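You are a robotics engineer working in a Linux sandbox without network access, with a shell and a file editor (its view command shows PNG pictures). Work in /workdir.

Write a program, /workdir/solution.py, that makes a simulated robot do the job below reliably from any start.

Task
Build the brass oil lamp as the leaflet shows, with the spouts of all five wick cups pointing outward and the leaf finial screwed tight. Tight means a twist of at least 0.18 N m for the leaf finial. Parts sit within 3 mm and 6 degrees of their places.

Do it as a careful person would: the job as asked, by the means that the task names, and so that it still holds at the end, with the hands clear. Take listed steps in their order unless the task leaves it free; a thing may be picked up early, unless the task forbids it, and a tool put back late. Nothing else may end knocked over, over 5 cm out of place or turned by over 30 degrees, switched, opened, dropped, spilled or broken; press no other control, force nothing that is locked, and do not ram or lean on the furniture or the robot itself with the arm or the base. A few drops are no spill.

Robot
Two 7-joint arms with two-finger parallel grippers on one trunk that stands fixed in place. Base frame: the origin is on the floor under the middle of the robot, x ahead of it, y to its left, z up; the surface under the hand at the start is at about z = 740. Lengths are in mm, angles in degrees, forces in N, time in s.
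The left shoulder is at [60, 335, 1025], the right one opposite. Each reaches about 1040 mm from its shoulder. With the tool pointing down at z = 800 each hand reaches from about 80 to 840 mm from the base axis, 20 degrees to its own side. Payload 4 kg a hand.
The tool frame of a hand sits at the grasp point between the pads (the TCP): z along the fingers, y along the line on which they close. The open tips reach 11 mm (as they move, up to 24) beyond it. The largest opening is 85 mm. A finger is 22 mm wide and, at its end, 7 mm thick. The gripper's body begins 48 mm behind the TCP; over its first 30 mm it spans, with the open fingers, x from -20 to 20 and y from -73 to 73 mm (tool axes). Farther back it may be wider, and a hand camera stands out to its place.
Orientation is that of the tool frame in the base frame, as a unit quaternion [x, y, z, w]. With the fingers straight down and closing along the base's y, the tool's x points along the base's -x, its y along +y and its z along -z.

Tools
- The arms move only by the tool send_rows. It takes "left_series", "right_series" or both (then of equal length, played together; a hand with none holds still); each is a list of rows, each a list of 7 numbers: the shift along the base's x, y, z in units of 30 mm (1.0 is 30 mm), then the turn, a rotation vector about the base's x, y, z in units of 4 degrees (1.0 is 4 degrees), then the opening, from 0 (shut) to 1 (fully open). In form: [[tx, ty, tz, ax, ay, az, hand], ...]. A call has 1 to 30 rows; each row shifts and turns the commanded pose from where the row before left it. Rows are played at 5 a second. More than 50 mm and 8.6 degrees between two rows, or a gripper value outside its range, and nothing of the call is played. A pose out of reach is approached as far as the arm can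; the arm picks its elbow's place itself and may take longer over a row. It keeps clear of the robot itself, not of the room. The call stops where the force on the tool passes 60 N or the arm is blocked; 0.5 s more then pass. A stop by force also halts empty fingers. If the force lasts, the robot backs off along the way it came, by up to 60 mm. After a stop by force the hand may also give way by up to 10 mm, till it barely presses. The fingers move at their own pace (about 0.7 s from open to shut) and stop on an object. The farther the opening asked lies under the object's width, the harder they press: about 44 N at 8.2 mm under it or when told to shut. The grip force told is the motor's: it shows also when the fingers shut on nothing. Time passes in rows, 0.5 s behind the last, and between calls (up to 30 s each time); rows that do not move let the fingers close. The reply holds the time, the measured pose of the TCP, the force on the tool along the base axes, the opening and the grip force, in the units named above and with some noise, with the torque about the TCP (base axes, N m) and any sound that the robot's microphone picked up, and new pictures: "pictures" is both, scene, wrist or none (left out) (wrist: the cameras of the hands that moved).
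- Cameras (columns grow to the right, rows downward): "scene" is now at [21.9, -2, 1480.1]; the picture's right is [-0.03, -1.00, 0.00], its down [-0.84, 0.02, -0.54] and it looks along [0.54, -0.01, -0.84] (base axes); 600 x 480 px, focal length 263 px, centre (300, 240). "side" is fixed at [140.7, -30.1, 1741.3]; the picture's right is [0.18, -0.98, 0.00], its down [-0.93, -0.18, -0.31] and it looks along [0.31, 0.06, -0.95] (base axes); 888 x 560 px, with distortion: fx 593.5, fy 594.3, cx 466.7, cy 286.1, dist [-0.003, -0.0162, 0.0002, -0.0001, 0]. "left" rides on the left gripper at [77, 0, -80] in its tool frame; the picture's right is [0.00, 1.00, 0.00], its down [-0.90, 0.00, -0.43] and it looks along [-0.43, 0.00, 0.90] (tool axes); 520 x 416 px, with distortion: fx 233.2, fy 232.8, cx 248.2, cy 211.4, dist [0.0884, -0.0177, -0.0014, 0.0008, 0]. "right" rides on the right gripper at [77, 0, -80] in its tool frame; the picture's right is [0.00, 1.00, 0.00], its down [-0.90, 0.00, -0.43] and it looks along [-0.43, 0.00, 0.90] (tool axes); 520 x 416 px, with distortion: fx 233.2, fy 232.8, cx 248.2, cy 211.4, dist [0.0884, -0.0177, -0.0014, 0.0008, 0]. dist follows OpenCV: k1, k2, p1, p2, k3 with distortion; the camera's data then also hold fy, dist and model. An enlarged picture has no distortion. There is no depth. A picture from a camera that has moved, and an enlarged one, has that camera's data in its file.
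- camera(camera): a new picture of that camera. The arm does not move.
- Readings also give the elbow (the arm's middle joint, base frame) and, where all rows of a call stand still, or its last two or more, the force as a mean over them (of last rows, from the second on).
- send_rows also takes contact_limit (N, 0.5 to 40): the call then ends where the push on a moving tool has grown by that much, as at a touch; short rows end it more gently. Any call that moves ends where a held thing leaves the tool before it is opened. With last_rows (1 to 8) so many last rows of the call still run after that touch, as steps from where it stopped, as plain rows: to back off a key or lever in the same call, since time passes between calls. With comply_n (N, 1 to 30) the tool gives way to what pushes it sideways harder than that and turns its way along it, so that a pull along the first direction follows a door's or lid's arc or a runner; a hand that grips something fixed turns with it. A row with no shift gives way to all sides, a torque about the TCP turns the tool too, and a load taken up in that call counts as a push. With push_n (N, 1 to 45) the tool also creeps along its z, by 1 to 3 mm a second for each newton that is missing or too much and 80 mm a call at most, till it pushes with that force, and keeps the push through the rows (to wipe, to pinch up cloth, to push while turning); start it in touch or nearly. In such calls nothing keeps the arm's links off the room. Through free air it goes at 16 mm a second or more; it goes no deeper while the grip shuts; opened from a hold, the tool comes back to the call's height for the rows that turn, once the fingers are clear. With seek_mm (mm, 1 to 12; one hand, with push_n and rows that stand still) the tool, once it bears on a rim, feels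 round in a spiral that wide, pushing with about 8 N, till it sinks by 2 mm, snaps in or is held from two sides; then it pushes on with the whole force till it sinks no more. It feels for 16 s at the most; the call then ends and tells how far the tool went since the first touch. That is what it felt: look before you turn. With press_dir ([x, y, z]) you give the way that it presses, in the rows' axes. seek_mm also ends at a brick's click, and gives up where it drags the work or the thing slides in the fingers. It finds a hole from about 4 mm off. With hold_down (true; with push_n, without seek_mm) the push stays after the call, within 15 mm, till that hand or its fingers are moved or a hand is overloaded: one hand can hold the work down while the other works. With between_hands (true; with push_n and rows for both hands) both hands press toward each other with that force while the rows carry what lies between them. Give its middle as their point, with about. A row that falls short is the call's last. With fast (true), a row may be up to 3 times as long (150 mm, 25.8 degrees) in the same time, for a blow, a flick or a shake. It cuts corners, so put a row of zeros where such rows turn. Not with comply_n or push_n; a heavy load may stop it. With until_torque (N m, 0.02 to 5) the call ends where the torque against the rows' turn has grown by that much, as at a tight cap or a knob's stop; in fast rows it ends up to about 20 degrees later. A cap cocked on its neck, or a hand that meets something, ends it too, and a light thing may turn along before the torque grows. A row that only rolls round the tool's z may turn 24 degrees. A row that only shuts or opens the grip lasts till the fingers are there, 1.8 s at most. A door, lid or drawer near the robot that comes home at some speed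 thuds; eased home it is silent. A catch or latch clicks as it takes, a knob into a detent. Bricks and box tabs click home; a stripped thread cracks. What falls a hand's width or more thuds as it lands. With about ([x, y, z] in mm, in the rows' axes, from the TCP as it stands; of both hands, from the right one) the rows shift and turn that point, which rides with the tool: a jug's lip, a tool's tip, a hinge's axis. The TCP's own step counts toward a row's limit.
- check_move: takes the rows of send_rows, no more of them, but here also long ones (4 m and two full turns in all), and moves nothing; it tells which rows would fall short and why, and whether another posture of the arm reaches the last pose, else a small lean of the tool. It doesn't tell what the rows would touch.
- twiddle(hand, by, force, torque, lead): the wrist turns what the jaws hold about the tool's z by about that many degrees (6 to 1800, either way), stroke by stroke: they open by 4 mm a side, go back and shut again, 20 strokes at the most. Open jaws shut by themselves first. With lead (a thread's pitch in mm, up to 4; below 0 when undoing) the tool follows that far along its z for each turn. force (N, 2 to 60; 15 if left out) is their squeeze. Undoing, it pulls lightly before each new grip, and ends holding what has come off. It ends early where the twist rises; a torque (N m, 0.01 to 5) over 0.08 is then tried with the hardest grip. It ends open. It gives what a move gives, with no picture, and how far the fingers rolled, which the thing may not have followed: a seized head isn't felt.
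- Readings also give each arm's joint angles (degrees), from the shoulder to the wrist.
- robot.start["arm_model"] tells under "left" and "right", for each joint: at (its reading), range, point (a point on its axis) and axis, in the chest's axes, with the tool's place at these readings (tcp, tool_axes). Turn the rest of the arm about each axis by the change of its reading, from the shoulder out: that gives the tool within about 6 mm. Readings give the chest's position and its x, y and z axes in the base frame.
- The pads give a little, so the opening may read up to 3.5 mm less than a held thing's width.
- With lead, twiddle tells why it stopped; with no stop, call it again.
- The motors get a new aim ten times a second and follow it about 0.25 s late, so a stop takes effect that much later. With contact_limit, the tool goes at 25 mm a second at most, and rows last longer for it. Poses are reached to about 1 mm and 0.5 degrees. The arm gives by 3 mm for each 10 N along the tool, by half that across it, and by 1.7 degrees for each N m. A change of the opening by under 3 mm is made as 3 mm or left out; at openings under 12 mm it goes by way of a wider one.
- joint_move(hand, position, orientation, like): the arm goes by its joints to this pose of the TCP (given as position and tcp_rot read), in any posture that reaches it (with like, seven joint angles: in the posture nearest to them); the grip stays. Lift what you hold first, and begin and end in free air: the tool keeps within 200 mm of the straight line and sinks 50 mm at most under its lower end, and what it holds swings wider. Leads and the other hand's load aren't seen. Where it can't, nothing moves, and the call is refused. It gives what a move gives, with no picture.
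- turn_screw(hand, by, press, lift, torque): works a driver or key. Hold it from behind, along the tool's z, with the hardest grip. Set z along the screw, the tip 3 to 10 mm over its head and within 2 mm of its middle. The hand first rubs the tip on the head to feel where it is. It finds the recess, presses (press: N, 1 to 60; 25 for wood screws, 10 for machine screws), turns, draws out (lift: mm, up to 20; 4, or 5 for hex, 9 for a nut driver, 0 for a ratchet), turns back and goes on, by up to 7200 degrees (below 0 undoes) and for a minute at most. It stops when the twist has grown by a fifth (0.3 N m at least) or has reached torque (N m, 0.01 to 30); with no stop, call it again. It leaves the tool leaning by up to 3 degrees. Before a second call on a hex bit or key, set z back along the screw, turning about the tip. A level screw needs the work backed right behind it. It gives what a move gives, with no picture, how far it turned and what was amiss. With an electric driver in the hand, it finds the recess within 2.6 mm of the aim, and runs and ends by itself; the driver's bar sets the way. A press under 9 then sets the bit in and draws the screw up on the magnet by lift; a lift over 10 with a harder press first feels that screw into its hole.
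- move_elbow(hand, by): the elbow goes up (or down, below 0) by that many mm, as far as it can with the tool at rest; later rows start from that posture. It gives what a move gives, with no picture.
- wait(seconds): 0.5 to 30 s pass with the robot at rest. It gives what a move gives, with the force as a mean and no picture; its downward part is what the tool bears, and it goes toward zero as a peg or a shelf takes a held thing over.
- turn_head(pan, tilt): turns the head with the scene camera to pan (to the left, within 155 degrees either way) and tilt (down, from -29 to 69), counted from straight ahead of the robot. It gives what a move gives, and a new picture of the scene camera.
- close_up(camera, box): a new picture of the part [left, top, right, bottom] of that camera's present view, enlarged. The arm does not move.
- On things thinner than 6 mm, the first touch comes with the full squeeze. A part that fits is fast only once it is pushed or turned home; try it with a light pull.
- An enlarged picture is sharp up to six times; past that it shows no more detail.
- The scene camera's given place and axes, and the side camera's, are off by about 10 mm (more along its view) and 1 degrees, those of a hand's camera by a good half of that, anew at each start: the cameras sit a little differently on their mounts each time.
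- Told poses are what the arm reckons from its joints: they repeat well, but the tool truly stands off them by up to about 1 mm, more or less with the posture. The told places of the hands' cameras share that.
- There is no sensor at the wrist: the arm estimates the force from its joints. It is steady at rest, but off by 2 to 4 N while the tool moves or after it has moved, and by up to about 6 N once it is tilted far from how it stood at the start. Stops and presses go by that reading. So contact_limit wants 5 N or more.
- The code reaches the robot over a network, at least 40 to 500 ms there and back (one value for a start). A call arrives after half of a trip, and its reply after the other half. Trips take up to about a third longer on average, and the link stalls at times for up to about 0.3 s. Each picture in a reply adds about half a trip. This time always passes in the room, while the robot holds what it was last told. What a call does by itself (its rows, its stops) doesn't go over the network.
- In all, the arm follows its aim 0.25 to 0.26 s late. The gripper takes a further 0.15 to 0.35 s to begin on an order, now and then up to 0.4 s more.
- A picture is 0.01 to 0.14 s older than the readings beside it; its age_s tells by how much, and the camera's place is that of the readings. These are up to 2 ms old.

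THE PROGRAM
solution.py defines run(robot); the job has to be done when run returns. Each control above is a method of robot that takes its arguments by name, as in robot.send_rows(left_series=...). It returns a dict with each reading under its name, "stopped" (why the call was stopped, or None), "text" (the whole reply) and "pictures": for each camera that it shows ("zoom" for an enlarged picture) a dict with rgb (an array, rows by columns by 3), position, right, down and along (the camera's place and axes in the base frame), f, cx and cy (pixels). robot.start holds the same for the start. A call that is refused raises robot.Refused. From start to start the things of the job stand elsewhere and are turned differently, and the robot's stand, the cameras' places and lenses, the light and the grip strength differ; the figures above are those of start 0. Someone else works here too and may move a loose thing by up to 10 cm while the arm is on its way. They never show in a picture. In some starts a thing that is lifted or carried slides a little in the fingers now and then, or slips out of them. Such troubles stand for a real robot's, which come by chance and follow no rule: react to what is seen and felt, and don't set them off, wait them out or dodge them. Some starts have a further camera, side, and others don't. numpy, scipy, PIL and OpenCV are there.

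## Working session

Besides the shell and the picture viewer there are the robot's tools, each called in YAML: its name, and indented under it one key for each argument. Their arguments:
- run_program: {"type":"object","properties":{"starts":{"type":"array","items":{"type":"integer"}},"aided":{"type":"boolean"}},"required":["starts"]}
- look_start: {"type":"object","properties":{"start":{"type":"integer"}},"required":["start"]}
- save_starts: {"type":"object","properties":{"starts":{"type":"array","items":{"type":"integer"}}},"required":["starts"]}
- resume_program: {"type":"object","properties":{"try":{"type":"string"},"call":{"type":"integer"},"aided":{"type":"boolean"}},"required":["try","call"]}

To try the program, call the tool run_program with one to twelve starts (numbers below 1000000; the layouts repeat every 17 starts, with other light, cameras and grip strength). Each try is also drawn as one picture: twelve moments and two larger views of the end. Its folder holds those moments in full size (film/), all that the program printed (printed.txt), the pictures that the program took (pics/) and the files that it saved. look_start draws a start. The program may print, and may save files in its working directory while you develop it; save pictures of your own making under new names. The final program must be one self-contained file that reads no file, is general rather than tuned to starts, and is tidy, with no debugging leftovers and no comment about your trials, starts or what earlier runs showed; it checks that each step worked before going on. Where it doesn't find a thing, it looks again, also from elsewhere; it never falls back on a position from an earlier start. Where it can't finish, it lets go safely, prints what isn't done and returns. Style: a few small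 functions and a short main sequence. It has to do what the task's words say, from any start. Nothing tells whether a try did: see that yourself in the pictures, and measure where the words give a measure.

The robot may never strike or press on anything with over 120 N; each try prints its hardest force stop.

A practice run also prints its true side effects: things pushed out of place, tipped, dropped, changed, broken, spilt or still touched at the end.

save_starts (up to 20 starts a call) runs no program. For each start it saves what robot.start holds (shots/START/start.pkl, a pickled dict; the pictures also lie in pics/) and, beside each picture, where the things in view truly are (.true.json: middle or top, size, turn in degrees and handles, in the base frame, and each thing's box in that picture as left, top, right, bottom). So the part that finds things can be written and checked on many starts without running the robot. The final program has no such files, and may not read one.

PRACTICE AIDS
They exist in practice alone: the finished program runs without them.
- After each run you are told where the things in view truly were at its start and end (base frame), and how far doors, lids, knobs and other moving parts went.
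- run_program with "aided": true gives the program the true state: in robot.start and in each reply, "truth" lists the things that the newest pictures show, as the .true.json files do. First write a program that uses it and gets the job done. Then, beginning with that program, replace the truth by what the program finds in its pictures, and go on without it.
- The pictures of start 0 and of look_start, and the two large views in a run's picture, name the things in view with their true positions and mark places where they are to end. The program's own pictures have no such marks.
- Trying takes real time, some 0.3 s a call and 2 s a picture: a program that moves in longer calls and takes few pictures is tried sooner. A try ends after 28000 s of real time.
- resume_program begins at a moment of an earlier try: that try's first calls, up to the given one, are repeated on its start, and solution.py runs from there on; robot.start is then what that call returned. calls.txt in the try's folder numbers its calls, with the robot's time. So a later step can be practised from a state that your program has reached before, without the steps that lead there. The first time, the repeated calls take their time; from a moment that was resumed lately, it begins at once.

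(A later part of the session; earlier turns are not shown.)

```bash
cd /workdir; cat src/d_arm.py src/e_bench.py
```

```text
# ---------------------------------------------------------------- the hand

TILTS = [0] + [t * sign for t in (12, 24, 33, 45, 57, 63, 68, 80, 90, 102, 114, 124, 135, 147) for sign in (1, -1)]


def fingertips(opening):
    """How far the fingers reach beyond the TCP."""
    return np.sqrt(57 ** 2 - (opening / 2 - 5) ** 2) - 32.5


def hand_boxes(width, opening):
    """Boxes round the fingers as they close from an opening to a width, then round the palm, camera and wrist."""
    inner, outer, tip = width / 2 + 0.7, opening / 2, fingertips(width)
    finger = np.array([[[-11, inner, -20], [11, outer + 7.5, tip]],
                       [[-13, inner, -20], [13, outer + 14, tip - 16]],
                       [[-20, inner, -48], [20, outer + 32, tip - 36]]])
    body = [[[-21, -outer - 32, -90], [21, outer + 32, -47]], [[-40, -48, -150], [40, 48, -76]],
            [[20, -50, -190], [103, 50, -67]], [[-50, -50, -340], [50, 50, -150]]]
    return np.vstack([finger, np.sort(finger * [1, -1, 1], axis=1), body])


@dataclass
class Grasp:
    cost: float
    G: np.ndarray       # the tool's pose in the part's frame
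    width: float
    boxes: np.ndarray
    family: tuple       # shared by grasps that differ only in where the pads lie

    @property
    def opening(self):
        return self.width + 14


@lru_cache(None)
def grasps(kind):
    """The ways to hold a part, the soundest first; a leaf is held by its faces from straight above only."""
    found, cloud = [], SHAPE[kind].cloud[::3]
    for number, hold in enumerate(KINDS[kind].holds):
        band, boxes = np.outer(np.linspace(-0.5, 0.5, 5), hold.band * UP), hand_boxes(hold.width, hold.width + 14)
        tilts = TILTS if hold.width > 6 else [0]
        for tilt, aside, depth in product(tilts, (0, -3.5, 3.5, -7, 7), (2, 3.5, 5, 7, 9, 12)):
            G = tool_pose(ORIGIN, 0, tilt) @ pose([aside, 0, depth - fingertips(hold.width)])
            sideways, _, along = carry(inv(G), band).T
            share = np.clip(np.minimum(11 - abs(sideways), fingertips(hold.width) - along) / 5, 0, 1).mean()
            cost = hold.cost + 12 * (1 - share) + abs(aside) / 6 + abs(depth - 9) / 10
            for side, frame in enumerate(hold.frames) if share > 0.35 else ():
                if side == 0 or kind in UNROUND:
                    free = not pierces(carry(inv(frame @ G), cloud), UP, boxes).any()
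                if free:
                    found.append(Grasp(cost, frame @ G, hold.width, boxes, (number, side, tilt)))
    return sorted(found, key=lambda grasp: grasp.cost)


# ---------------------------------------------------------------- the arms

UPPER_ARM, FOREARM, HAND = 420.8, 314.4, 309.5
CAMERA = np.array([[0, -0.9028, -0.43, 77], [1, 0, 0, 0], [0, -0.43, 0.9028, -80], [0, 0, 0, 1]])
MAST = np.array([-30.0, 0, 0])          # the pole that bears the head
PARKED = np.array([0, -38, 0, 100, 0, 100, 0])
SWIVELS = np.arange(-48, 49, 8)


class Arm:
    """One arm with its gripper and camera."""

    def __init__(self, robot, side):
        self.robot, self.side, self.sign = robot, side, 1 if side == "left" else -1
        self.shoulder = np.array([60, 335 * self.sign, 1025.0])
        self.senses = np.array([-self.sign, 1, self.sign, 1, self.sign, 1, self.sign])
        self.mount = np.eye(4)          # how the camera truly sits, against its told place
        self.aim = 85.0                 # the opening asked for
        self.wall = 375.0               # the elbow and the wrist stay on this side of the window sill
        self.read(robot.start)

    def read(self, reply):
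        self.T = pose(reply[self.side + "_position"])
        self.T[:3, :3] = Rotation.from_quat(reply[self.side + "_tcp_rot"]).as_matrix()
        self.joints, self.width = np.array(reply[self.side + "_joint angles"]), reply[self.side + "_opening"]
        self.twist = reply[self.side + "_wrist_torque"][2]
        return reply["stopped"]

    def posture(self, T, near=None):
        """The cost and the joint angles of the best posture, elbow up, that reaches a pose."""
        wrist = T[:3, 3] - HAND * T[:3, 2]
        span, way = norm(wrist - self.shoulder), unit(wrist - self.shoulder)
        if not 255 < span < UPPER_ARM + FOREARM - 8:
            return np.inf, None
        along, top = (UPPER_ARM ** 2 - FOREARM ** 2 + span ** 2) / (2 * span), unit(UP - way * way[2])
        upper = along * way + np.sqrt(UPPER_ARM ** 2 - along ** 2) * (
            heading_rows(np.radians(SWIVELS)) @ [top, np.cross(top, way), way])
        forward = np.where(upper[:, 0] < 0, -1, 1)
        first = np.c_[bearing(upper.T * forward), forward * np.degrees(np.arccos(upper[:, 2] / UPPER_ARM))]
        turn = Rotation.from_euler("ZY", first, degrees=True)
        fore = turn.apply(span * way - upper, inverse=True)
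        second = np.c_[bearing(fore.T), np.degrees(np.arccos(fore[:, 2] / FOREARM))]
        turn = (turn * Rotation.from_euler("ZY", second, degrees=True)).inv().as_matrix() @ (T[:3, :3] * [-1, -1, 1])
        third = np.c_[bearing(turn[:, :, 2].T), np.degrees(np.arccos(turn[:, 2, 2].clip(-1, 1))),
                      bearing(turn[:, 2].T * [[-1], [1], [1]])]
        joints = np.c_[first, second, third] * self.senses
        elbow = self.shoulder + upper
        room = np.min([90 - abs(joints[:, 2]), 125 - abs(joints[:, 4]), joints[:, 5] - 12, 112 - joints[:, 5],
                       170 - abs(joints[:, 6]), joints[:, 3] - 12, 142 - joints[:, 3],
                       (self.wall - np.maximum(elbow[:, 1], wrist[1])) / 2,
                       (np.minimum(apart(elbow, MAST), apart(wrist, MAST)) - 190) / 4,
                       np.full(len(joints), apart(wrist, [150, -self.shoulder[1], 0]) - 230) / 4], axis=0)
        cost = np.where(room > 0, abs(SWIVELS) / 10 + np.maximum(15 - room, 0) / 2, np.inf)
        if near is not None:
            cost[abs(joints - near)[:, 4:].max(1) > 75] = np.inf
        return cost.min(), joints[cost.argmin()]

    def tool_at(self, joints):
        turns, T = joints * self.senses, pose(self.shoulder)
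        for yaw, bend, length in zip(turns[::2], turns[1::2], (UPPER_ARM, FOREARM, HAND)):
            T = T @ pose(yaw=yaw, tilt=bend) @ pose(length * UP)
        return T @ pose(spin=turns[6] + 180)

    def gateway(self, T, height=TRAVEL):
        """The cost of reaching a pose; the pose at travelling height from which to go to it, and its joint angles."""
        cost, joints = self.posture(T)
        for pull in range(0, 200, 30) if cost < np.inf else ():
            high = shifted(T, pull * unit((self.shoulder - T[:3, 3]) * [1, 1, 0]))
            high[1:3, 3] = min(high[1, 3], self.wall - 60), max(high[2, 3], height)
            more, high_joints = self.posture(high, joints)
            if more < np.inf:
                return cost + more / 3, high, high_joints
        return np.inf, None, None

    def play(self, rows, **options):
        """Sends rows of shift and turn; says why they were stopped, if they were."""
        rows = [[*map(float, np.divide(row, [30, 30, 30, 4, 4, 4])), self.aim / 85] for row in rows]
        for first in range(0, len(rows), 30):
            stopped = self.read(self.robot.send_rows(**{self.side + "_series": rows[first:first + 30]}, **options))
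            if stopped:
                return stopped

    def line(self, T, step=30.0, **options):
        """Goes straight to a pose; says why it stopped, if it did."""
        move = offset(self.T, T)
        count = int(max(norm(move[:3]) / step, norm(move[3:]) / 6)) + 1
        return self.play([move / count] * count, **options)

    def sink(self, height, step, limit=10):
        """Goes straight down to a height, or until the tool meets something; says whether it did."""
        drop = self.T[2, 3] - height
        count = int(drop / step) + 1
        return drop > 0 and self.play([[0, 0, -drop / count, 0, 0, 0]] * count, contact_limit=limit)

    def roll(self, degrees, step=8.0, **options):
        """Turns the tool clockwise as seen from above; says why it stopped, if it did."""
        count = int(abs(degrees) / step) + 1
        return self.play([[0, 0, 0, 0, 0, -degrees / count]] * count, **options)

    def go(self, T, step=30.0, within=4.0):
        """Goes straight to a pose through free air."""
        for _ in range(3):
            stopped = self.line(T, step)
            if stopped or close_to(self.T, T, within, within):
                break
        if not close_to(self.T, T, 4, 4):
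            raise Trouble(f"the {self.side} hand did not get to its place: {stopped}")

    def rise(self, height=TRAVEL):
        if self.T[2, 3] < height - 5:
            high = self.gateway(self.T, height)[1]
            self.line(shifted(self.T, UP * (height - self.T[2, 3])) if high is None else high)

    def route(self, start, end, height=TRAVEL, halvings=2):
        """The postures by which the arm goes from one to another without letting the tool sink far under a height."""
        between = (start + end) / 2
        tool = self.tool_at(between)[:3, 3]
        if tool[2] > height - 20 or not halvings:
            return [end]
        between[1] -= np.degrees((height - tool[2]) / max(apart(tool, self.shoulder), 200))
        return self.route(start, between, height, halvings - 1) + self.route(between, end, height, halvings - 1)

    def swing(self, postures, halvings=2):
        """Goes through some postures by the joints; in halves where a move is refused."""
        for joints in postures:
            T = self.tool_at(joints)
            try:
                stopped = self.read(self.robot.joint_move(
                    hand=self.side, position=T[:3, 3].tolist(), like=[float(j) for j in joints],
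                    orientation=Rotation.from_matrix(T[:3, :3]).as_quat().tolist()))
            except self.robot.Refused:
                stopped = self.swing([(self.joints + joints) / 2, joints], halvings - 1) if halvings else "no way there"
            if stopped:
                raise Trouble(f"the {self.side} arm could not swing: {stopped}")

    def travel(self, T, height=TRAVEL):
        """Goes to a pose by way of the free air at a height."""
        _, high, joints = self.gateway(T, height)
        if high is None:
            raise Trouble(f"a place is out of the {self.side} arm's reach")
        self.rise(height)
        self.swing(self.route(self.joints, joints, height))
        if not close_to(high, T, 0.5, 0.5):
            self.go(T)

    @property
    def parked(self):
        return abs(self.joints - PARKED).max() < 15

    def park(self):
        if not self.parked:
            self.rise()
            self.swing(self.route(self.joints, PARKED))

    def rest(self):
        """Stands still for a moment; gives the mean twist about the vertical."""
        self.play(np.zeros((4, 6)))
        return self.twist

    def holds(self):
        """Whether something is between the shut fingers."""
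        self.rest()
        return self.aim == 0 and self.width > 0.6

    def grip(self, opening):
        self.aim = float(opening)
        self.play([np.zeros(6)])

    def look(self, point, radius):
        """An enlarged picture of what lies within a radius of a point."""
        lens = self.robot.start["pictures"][self.side]
        size, q = np.array(lens["rgb"].shape[1::-1]), carry(inv(self.T @ CAMERA @ self.mount), point)
        at = q[:2] / q[2]
        half = size / 2 * np.clip(2 * radius * lens["f"] / q[2] / size[1], 1 / 6, 1)
        at = np.clip(at * (1 + lens["dist"][0] * (at @ at)) * lens["f"] + [lens["cx"], lens["cy"]], half, size - half)
        reply = self.robot.close_up(camera=self.side, box=[*map(float, np.r_[at - half, at + half])])
        view = View(reply["pictures"]["zoom"], self.mount)
        view.fingers = self.T, hand_boxes(max(self.width - 3, 4.5), self.width)[:6]
        return view


def viewing_pose(point, yaw, elevation, distance):
    """The tool's pose that shows a point to its camera, clear of the fingers."""
    T = tool_pose(point + distance * pose(yaw=yaw, tilt=90 - elevation)[:3, 2], yaw, 76.5 - elevation)
    return T @ pose(-CAMERA[:3, 3])
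# ---------------------------------------------------------------- the bench

MAP = np.mgrid[140:1100:2, -640:760:2]      # x and y of the cells of a plan of the table
STRIPS = 1.5, 0.5, -0.5, -1.5               # across the board, counted from its middle


def plan_of(views, height):
    """The table from above in the colours of the first view that shows each cell."""
    plan = np.zeros((*MAP.shape[1:], 3), np.float32)
    for view in views[::-1]:
        colours = view.colours(np.dstack([*MAP, np.full(MAP.shape[1:], height)]))
        plan = np.where(colours.min(2, keepdims=True) > 25, colours, plan)
    return plan


def largest_patch(mask, least):
    """The x and y of the cells of a mask's largest patch, which must have an area of least."""
    mask = cv2.morphologyEx(np.uint8(mask), cv2.MORPH_OPEN, np.ones((7, 7)))
    _, labels, stats, _ = cv2.connectedComponentsWithStats(mask)
    if len(stats) < 2 or 4 * stats[1:, cv2.CC_STAT_AREA].max() < least:
        raise Trouble("the board or the leaflet does not show")
    return np.float32(MAP[:, labels == 1 + stats[1:, cv2.CC_STAT_AREA].argmax()].T)


class Bench:
    """The two arms and what is known of the table."""

    def __init__(self, robot):
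        self.robot, self.arms = robot, [Arm(robot, side) for side in ("left", "right")]
        self.board = self.leaflet = self.foot = None
        self.parts = []

    def take(self, arm):
        """Gets the other arm out of this one's way."""
        self.arms[arm is self.arms[0]].park()
        return arm

    def fitted(self, kind):
        return [part for part in self.parts if part.fitted and part.kind == kind]

    def floor(self, points, margin=0.0):
        x, y, _ = abs(carry(inv(self.board), points)).T
        return np.where((x < BOARD[0] + margin) & (y < BOARD[1] + margin), FELT, TABLE).T

    def find_board(self, views):
        red, green, blue = cv2.split(plan_of(views, FELT) + 1)
        felt = (red > 1.25 * green) & (green - blue < 0.3 * (red - green))
        centre, size, angle = cv2.minAreaRect(largest_patch(felt, 1e5))
        if abs(np.sort(size) - 2 * BOARD + 10).max() > 40:
            raise Trouble("the board does not show whole")
        self.board = pose([*centre, FELT], (angle + 45) % 90 - 45)
        self.arms[0].wall = centre[1] + 420

    def find_leaflet(self, views):
        """Finds the line on which the leaflet stands: the longest side of its patch that faces the board."""
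        red, _, blue = cv2.split(plan_of(views, TABLE) + 1)
        beyond = carry(inv(self.board), np.dstack([*MAP, MAP[0]]))[..., 0] - BOARD[0]
        wood = np.median(blue[(beyond > 10) & (beyond < 50) & (blue > 2)])
        cells = largest_patch((blue > 0.68 * red) & (blue > 1.6 * wood) & (beyond > 10) & (beyond < 300), 8000)
        hull = cv2.approxPolyDP(cv2.convexHull(cells), 4, True)[:, 0]
        a, b = max(zip(hull, np.roll(hull, 1, 0)), key=lambda side: (side[1] - side[0])[1])
        self.leaflet = inv(self.board) @ pose([*(a + b) / 2, TABLE], bearing(b - a) - 90)

    def overview(self):
        """Finds the board, the leaflet and, roughly, the lamp's foot with the head camera."""
        for pan, tilt in ((5, 55), (-15, 60), (25, 50)):
            height, width = self.robot.turn_head(pan=pan, tilt=tilt)["pictures"]["scene"]["rgb"].shape[:2]
            box = [0.08 * width, 0.08 * height, 0.92 * width, 0.92 * height]
            view = View(self.robot.close_up(camera="scene", box=box)["pictures"]["zoom"])
            try:
                self.find_board([view])
                self.find_leaflet([view])
            except Trouble:
                continue
            disc = cv2.getStructuringElement(cv2.MORPH_ELLIPSE, (56, 56))
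            bright = cv2.filter2D(plan_of([view], FELT + 10)[..., 1], -1, disc / disc.sum())
            bright[self.floor(np.dstack([*MAP, MAP[0]]), 15) < FELT] = 0
            self.foot = Part("foot", pose([*MAP.reshape(2, -1)[:, bright.argmax()], FELT]))
            return
        raise Trouble("the board does not show")

    def calibrate(self, arm):
        """Fits the seat of a hand's camera, and the foot's place, to views of the foot from three sides."""
        shape, views, taken = SHAPE["foot"], [], []
        for wanted in (52, 76, 40, 64, 52):
            target = carry(self.foot.T, 90 * UP)

            def cost(option):
                reach, _, joints = arm.gateway(viewing_pose(target, *option, 340))
                crowding = sum(max(100 - abs(wrap(option[0] - yaw)), 0) for yaw, _ in taken) + abs(option[1] - wanted)
                return reach if joints is None else reach + crowding / 4 + abs(joints - arm.joints).max() / 30

            taken.append(min(product(range(0, 360, 15), (40, 52, 64, 76)), key=cost))
            self.take(arm).travel(viewing_pose(target, *taken[-1], 340))
            view = arm.look(target, 135 if views else 150)
            rough, ahead = view.slide(shape, self.foot.T, 50)[1], view.camera[:3, 2]
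            poses = [shifted(rough, depth * ahead) for depth in range(-30, 31, 6)]
            seen = search(view, "foot", poses, 30, (10, 10, 10, 2, 2, 0.01), ahead)
            if seen.score > 0.5:
                self.foot = Part("foot", pose([*seen.T[:2, 3], FELT]), fitted=True)
                views.append((view, inv(view.camera) @ seen.T))
            if len(views) == 3:
                break
        else:
            raise Trouble("the lamp's foot is not where it seemed")
        marks = np.array([ORIGIN, 190 * UP])

        def misfit(x):
            true = marks + self.foot.T[:3, 3] + [*x[6:], 0]
            gaps = [carry(view.told @ nudge(x) @ seen, marks) - true for view, seen in views]
            return np.r_[np.ravel(gaps), x[:6] / [10, 10, 10, 1, 1, 1]]

        start = least_squares(misfit, np.zeros(8)).x

        def scene(x):
            for view, _ in views:
                view.camera = view.told @ nudge(start + x)
            return [(view, shape, shifted(self.foot.T, [*(start + x)[6:], 0])) for view, _ in views]

        x, scores = align(scene, [2, 2, 2, 0.4, 0.4, 0.4, 2, 2])
        if min(scores) < 0.3:
            raise Trouble("the views of the lamp's foot disagree")
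        arm.mount, self.foot.T = nudge(start + x), scene(x)[0][2]

    def viewers(self, target, elevations=(45, 57), distance=400):
        """Brings a hand to look at a point, from up to three sides in turn; gives the arm each time."""
        def cost(option):
            arm, yaw, elevation = option
            reach = arm.gateway(viewing_pose(target, yaw, elevation, distance))[0]
            return reach + 5 * arm.parked + 2 * abs(elevation - elevations[0])

        options = [option for option in product(self.arms, range(0, 360, 30), elevations) if cost(option) < np.inf]
        if not options:
            raise Trouble("the lamp stands out of reach")
        while options:
            arm, yaw, elevation = min(options, key=cost)
            options = [option for option in options if abs(wrap(option[1] - yaw)) > 90]
            self.take(arm).travel(viewing_pose(target, yaw, elevation, distance))
            yield arm

    def shift_lamp(self, foot):
        """Notes that the lamp now stands where this pose of its foot says."""
        by = (foot - self.foot.T)[:3, 3] * [1, 1, 0]
        for part in [self.foot] + [part for part in self.parts if part.fitted]:
            part.T = shifted(part.T, by)

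    def find_lamp(self):
        """Looks where the lamp stands, from another side if need be; gives the arm that sees it."""
        target = carry(self.foot.T, 40 * UP)
        for arm in self.viewers(target):
            rough = search(arm.look(target, 200), "foot", [self.foot.T], 120, (5, 5, 0.5, 0.1, 0.1, 0.01))
            seen = search(arm.look(rough.middle, 125), "foot", [rough.T], 8, (3, 3, 0.5, 0.1, 0.1, 0.01))
            if seen.score > 0.3:
                self.shift_lamp(seen.T)
                return arm
        raise Trouble("the lamp does not show")

    def missing(self):
        return [kind for kind in ORDER if sum(part.kind == kind for part in self.parts) < KINDS[kind].count]

    def note(self, new):
        """Lists a part, unless a likelier one takes its room or there are enough likelier ones of its kind."""
        kept = [part for part in self.parts if part.fitted]
        for part in sorted([part for part in self.parts + [new] if not part.fitted], key=lambda part: -part.score):
            crowded = any(norm(other.cloud - part.middle, axis=1).min() < 9 for other in kept)
            needed = sum(other.kind == part.kind for other in kept) < KINDS[part.kind].count
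            if part.score > 0.42 and needed and not crowded:
                kept.append(part)
        self.parts = kept

    def explore(self, arm, centre, thorough):
        """Lists the loose parts in a strip across the table; thorough also tries the missing ones at any lean."""
        view = arm.look(centre, 235)
        for spot in busy_spots(view):
            x, y, _ = abs((spot - centre) @ self.board[:3, :3])
            beyond, aside, _ = carry(inv(self.board @ self.leaflet), spot)
            if x > 280 or y > 140 or (beyond > 0 and abs(aside) < 280):
                continue
            known = np.vstack([part.cloud for part in [self.foot] + self.parts if part.fitted or part.score > 0.55])
            if apart(view.pixels(known), view.pixels(spot)).min() > 7 * view.scale(spot):
                close = arm.look(spot, 65)
                found = [recognise(close, spot, self.floor(spot))]
                if thorough and 0.22 < found[0].score < 0.55 and self.missing():
                    found.append(recognise(close, spot, self.floor(spot), self.missing(), propped=True))
                self.note(levelled(max(found, key=lambda part: evidence(close, part))))
        return view

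    def scan(self, strip, side, thorough=False):
        """Explores one of the table's strips from above."""
        centre = carry(self.board, [0, 240 * strip, 0])
        options = []
        for arm, turn in product(self.arms, (0, -20, 20, 180)):
            T = viewing_pose(centre, side * arm.sign + turn, 76.5, 400)
            options.append((arm.gateway(T)[0] + apart(arm.shoulder, centre) / 30 + abs(turn) / 4, arm, T))
        _, arm, T = min(options, key=lambda option: option[0])
        self.take(arm).travel(T)
        return self.explore(arm, centre, thorough)

    def survey(self, known=()):
        """Lists the loose parts afresh, beside some known ones; while any is missing, looks again from elsewhere."""
        self.parts = [part for part in self.parts if part.fitted] + list(known)
        views = [self.scan(strip, -90) for strip in STRIPS]
        with suppress(Trouble):
            self.find_board(views)
        for strip, side in [*product((-2, -1, 0, 1, 1.8), [90]), *product(STRIPS, [0])]:
            if self.missing():
                with suppress(Trouble):
                    self.scan(strip, side, thorough=True)
        viewers = self.viewers(carry(self.foot.T, 40 * UP))
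        while self.missing() and (arm := next(viewers, None)):
            self.explore(arm, self.foot.T[:3, 3], thorough=True)
```

```bash
cd /workdir; cat src/f_plan.py
```

```text
# ---------------------------------------------------------------- planning

SEAT, UPRIGHT, LYING = range(3)         # where a move may take a part, the best first
PLINTH = np.array([[x, y, 875] for x in (60, 90, 120, 150) for y in range(-480, 481, 25)])
LEAFLET = np.array([[0.36 * z, y, z] for y in range(-225, 226, 15) for z in range(0, 271, 15)])
WRIST = [[-90, -90, -400], [90, 90, -220]]      # a box round the wrist and the forearm's end, in the tool's frame


@dataclass
class Move:
    cost: float
    arm: Arm
    part: Part
    grasp: Grasp
    goal: int
    target: np.ndarray


def at_entry(kind, seat):
    """A part's pose straight over its seat, where it meets the rod or its peg."""
    return shifted(seat, UP * (10 if kind == "cup" else ROD_TOP - KINDS[kind].seat))


def sighting_pose(kind, seat, G):
    """The tool's pose from which its camera sees the held part, and past it the rod's tip or the peg."""
    shape, entry = SHAPE[kind], at_entry(kind, seat)
    rise = max(55, FELT + ROD_TOP + 25 - entry[2, 3])
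    T = shifted(entry @ G, rise * UP)
    side, eye = unit(T[:3, 0] * [1, 1, 0]), carry(T, CAMERA[:3, 3]) - entry[:3, 3]
    shares = np.minimum((rise + np.array([0, shape.height])) / eye[2], 0.7)
    return shifted(T, -side * max(0, *(shape.radius + 12 - eye @ side * shares) / (1 - shares)))


class Planner(Bench):
    """Chooses the arm, the grasp and the place for each move."""

    def __init__(self, robot):
        super().__init__(robot)
        self.failed = []                # tool poses that came to nothing

    def obstacles(self, but):
        edge = [[x, y, -2] for x in (-150, 150) for y in range(-380, 381, 8)]
        edge += [[x, y, -2] for y in (-380, 380) for x in range(-150, 151, 8)]
        return np.vstack([part.cloud[::2] for part in [self.foot] + self.parts if part is not but]
                         + [PLINTH, carry(self.board @ self.leaflet, LEAFLET), carry(self.board, edge)])

    def clears_room(self, poses, boxes):
        """Which tool poses keep the hand over the table and off the wall."""
        clear = (poses[:, 2, 2] < -0.25) & (abs(poses[:, 2, 1]) < 0.5)
        if clear.any():
            points = corners_of(boxes) @ poses[clear, :3, :3].transpose(0, 2, 1) + poses[clear, None, :3, 3]
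            above, within = points[..., 2] > self.floor(points, 2) + 0.9, points[..., 1] < self.arms[0].wall + 90
            clear[clear] = (above & within).all(1)
        return clear

    def access(self, arm, T, boxes, points):
        """The cost of going down to a tool pose, by the arm's posture and by how near the hand comes to the points."""
        cost, high, _ = arm.gateway(T)
        if high is None:
            return np.inf
        hover, points = shifted(T, HOVER * UP), points[apart(points, T[:3, 3]) < 360]
        if apart(high[:3, 3], T[:3, 3]) > 5:
            slant = (hover - high)[:3, 3] @ T[:3, :3]
            tall = points[points[:, 2] > hover[2, 3] - 70]
            cost += 2 + 30 * pierces(carry(inv(hover), tall), slant, boxes + [[-25], [25]]).any()
        points = carry(inv(T), points)
        for margin, price in ((18, 1), (7, 3), (4, 5), (1.5, np.inf)):
            points = points[pierces(points, -T[2, :3], boxes + [[-margin], [margin]])]
            cost += price if len(points) else 0
        return cost + (180 - lean(T)) / 12 + 15 * sum(close_to(T, other, 40, 25) for other in self.failed)

    def carrying_height(self, move, T):
        """The least height at which the hand and its load pass clear over everything on their way to a pose."""
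        arm, points = move.arm, self.obstacles(move.part)
        load = carry(inv(move.grasp.G), SHAPE[move.part.kind].cloud)
        boxes = np.vstack([move.grasp.boxes, [[load.min(0), load.max(0)], WRIST]])

        def clear(tool):
            return (carry(tool, corners_of(boxes))[:, 2].min() > FELT + 45
                    and not pierces(carry(inv(tool), points), -tool[2, :3], boxes + [[-20], [20]]).any())

        for height in np.arange(arm.T[2, 3], TRAVEL, 25):
            start, end = arm.gateway(arm.T, height)[2], arm.gateway(T, height)[2]
            stops = [] if start is None or end is None else [start] + arm.route(start, end, height)
            if stops and all(clear(arm.tool_at(j)) for a, b in zip(stops, stops[1:]) for j in np.linspace(a, b, 16)):
                return height
        return TRAVEL

    def spots(self, part):
        """The three best free places on the felt for a part, with their costs."""
        grid = carry(self.board, [[x, y, 0] for x in range(-110, 111, 20) for y in range(-330, 331, 20)])
        others = np.vstack([other.cloud[::6] for other in [self.foot] + self.parts if other is not part])
        room = np.minimum(apart(grid[:, None], others).min(1), apart(grid, self.foot.middle) - 110)
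        room -= SHAPE[part.kind].radius
        cost = np.maximum(70 - room, 0) / 8 + apart(grid, part.middle) / 200 + np.maximum(330 - grid[:, 0], 0) / 20
        cost += sum(np.maximum(apart(grid, arm.shoulder) - 560, 0) for arm in self.arms) / 25
        cost[(room < 22) | (apart(grid, part.middle) < 40)] = np.inf
        for _ in range(3):
            if cost.min() < np.inf:
                yield cost.min(), grid[cost.argmin()]
                cost[apart(grid, grid[cost.argmin()]) < 70] = np.inf

    def seats(self, kind):
        if kind != "cup":
            return [self.foot.T @ pose(KINDS[kind].seat * UP, yaw) for yaw in ROUND]
        bracket, = self.fitted("bracket")
        seats = [shifted(bracket.T @ peg, 5 * UP) for peg in PEGS]
        return [T for T in seats if not any(close_to(cup.T, T, 10, 360) for cup in self.fitted("cup"))]

    def targets(self, part, goal):
        """The poses in which a part would reach a goal, with their costs.

        Cups are best seated so that the bracket stays in balance; a part is best laid so that it is easy to stand up.
        """
        if goal == SEAT:
            load = sum((cup.T[:3, 0] for cup in self.fitted("cup")), ORIGIN)
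            return [(15 * (part.kind == "cup" and norm(load + T[:3, 0]) > 1.3), T) for T in self.seats(part.kind)]
        if goal == UPRIGHT:
            return [(cost + lift, pose(spot + lift * UP, yaw))
                    for (cost, spot), lift, yaw in product(self.spots(part), (0, 3, 6), ROUND)]
        found, points, rolls = [], self.obstacles(part), {"cup": [0], "finial": [0, 180]}.get(part.kind, ROUND)
        for cost, spot in self.spots(part):
            for T in (T for T in resting_poses(part.kind, spot, FELT) if 60 < lean(T) < 120):
                tool = tool_pose(spot + 30 * UP, bearing(T[:3, 2]), 33)
                later = min(self.access(arm, tool, hand_boxes(30, 44), points) for arm in self.arms)
                later += 12 * abs(T[2, 1]) * (part.kind == "cup")
                found += [(cost + later, T @ pose(spin=spin)) for spin in rolls]
        return found

    def plan(self, part, goal, bound=60, targets=None, held=None):
        """The cheapest move that takes a part to a goal, or None; held names the arm and the grasp that have it."""
        targets = targets or self.targets(part, goal)
        if not targets:
            return None
        extras, targets = map(np.array, zip(*targets))
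        points, best, tried, known = self.obstacles(part), Move(bound, *[None] * 5), set(), {}

        def access(arm, T, grasp):
            key = arm.side, grasp.width, tuple(np.int32(T[:3].ravel() * 7.3 + 1e5))
            if key not in known:
                known[key] = self.access(arm, T, grasp.boxes, points)
            return known[key]

        for grasp in held[1:] if held else grasps(part.kind):
            if grasp.family in tried or (part.kind == "finial" and goal == SEAT and grasp.width > 6):
                continue
            if not (held or self.clears_room((part.T @ grasp.G)[None], grasp.boxes)[0]):
                continue
            clear = np.flatnonzero(self.clears_room(targets @ grasp.G, grasp.boxes))
            for arm in (held[:1] if held else self.arms) if len(clear) else ():
                tried.add(grasp.family)
                cost = 0 if held else grasp.cost + 1.5 * arm.parked + access(arm, part.T @ grasp.G, grasp)
                for i in clear[cost + extras[clear] < best.cost]:
                    total = cost + extras[i] + access(arm, targets[i] @ grasp.G, grasp)
                    if total < best.cost and goal == SEAT:
                        more, _, joints = arm.gateway(sighting_pose(part.kind, targets[i], grasp.G))
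                        total += more / 2
                        if part.kind == "finial" and more < np.inf:
                            total += (arm.sign * joints[6] + 160) / 12
                    if total < best.cost:
                        best = Move(total, arm, part, grasp, goal, targets[i])
        return best if best.arm else None

    def choose(self, options, held=None):
        """The best move among options of a part, a goal and a surcharge for the work that it leaves."""
        best, bound = None, 100
        for part, goal, surcharge in options:
            move = bound - surcharge > 12 and self.plan(part, goal, min(bound - surcharge, 60), held=held)
            if move:
                best, bound = move, move.cost + surcharge
        return best

    def loose(self, *kinds):
        """The loose parts, of some kinds or of all, the nearest to the lamp first."""
        parts = [part for part in self.parts if not part.fitted and part.kind in (kinds or ORDER)]
        return sorted(parts, key=lambda part: apart(part.middle, self.foot.middle))

    def tidying_move(self):
        """A move that stands a lying part up, or takes one from where the lamp's arms will overhang it."""
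        lying = [part for part in self.loose() if lean(part.T) > 45]
        near = [part for part in self.loose(*ORDER[2:]) if apart(part.middle, self.foot.middle) < 135]
        for part in dict.fromkeys(near + lying):
            if move := self.choose([(part, UPRIGHT, 0)] + [(part, LYING, 22 + 40 * part.laid)] * (part in lying)):
                return move
        return None

    def next_move(self, kind):
        """A move toward seating a part of a kind: its own if it has one, else one that takes a neighbour away."""
        wanted = self.loose(kind)
        near = [part for part in self.loose()
                if part.kind != kind and any(apart(part.cloud, other.middle).min() < 90 for other in wanted)]
        return self.choose([*product(wanted, [SEAT], [0]), *product(wanted, [UPRIGHT], [18]),
                            *product(wanted, [LYING], [40]), *product(near, [UPRIGHT], [45])])

    def foot_spot(self, wanted):
        """Where the lamp would stand well: on the felt, in reach, off the wanted parts, with a free way there."""
        here = self.foot.T[:3, 3]
        ways = np.array([[x, y, 0] for x in range(-200, 201, 10) for y in range(-200, 201, 10)])
        grid, ways = here + ways, ways[:, None]
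        others = np.vstack([PLINTH] + [part.cloud[::8] for part in self.loose()]) - here
        nearest = np.clip((others * ways).sum(2) / (norm(ways, axis=2) ** 2 + 1e-9), 0, 1)[..., None] * ways
        blocked = (apart(nearest, others) < np.minimum(68, apart(others, ORIGIN) - 1)).any(1)
        inside = (BOARD - abs(carry(inv(self.board), grid)[:, :2])).min(1)
        near, far = np.sort([apart(grid, arm.shoulder) for arm in self.arms], axis=0)
        cost = (np.maximum(55 - inside, 0) / 2 + np.maximum(105 - apart(ways, others).min(1), 0) / 8
                + np.maximum(abs(near - 470) - 120, 0) / 3 + np.maximum(far - 660, 0) / 20
                + sum(np.maximum(170 - apart(grid, part.middle), 0) / 3 for part in wanted))
        return grid[(cost + (apart(grid, here) > 0) * (5 + apart(grid, here) / 30 + 1e3 * blocked)).argmin()]
```

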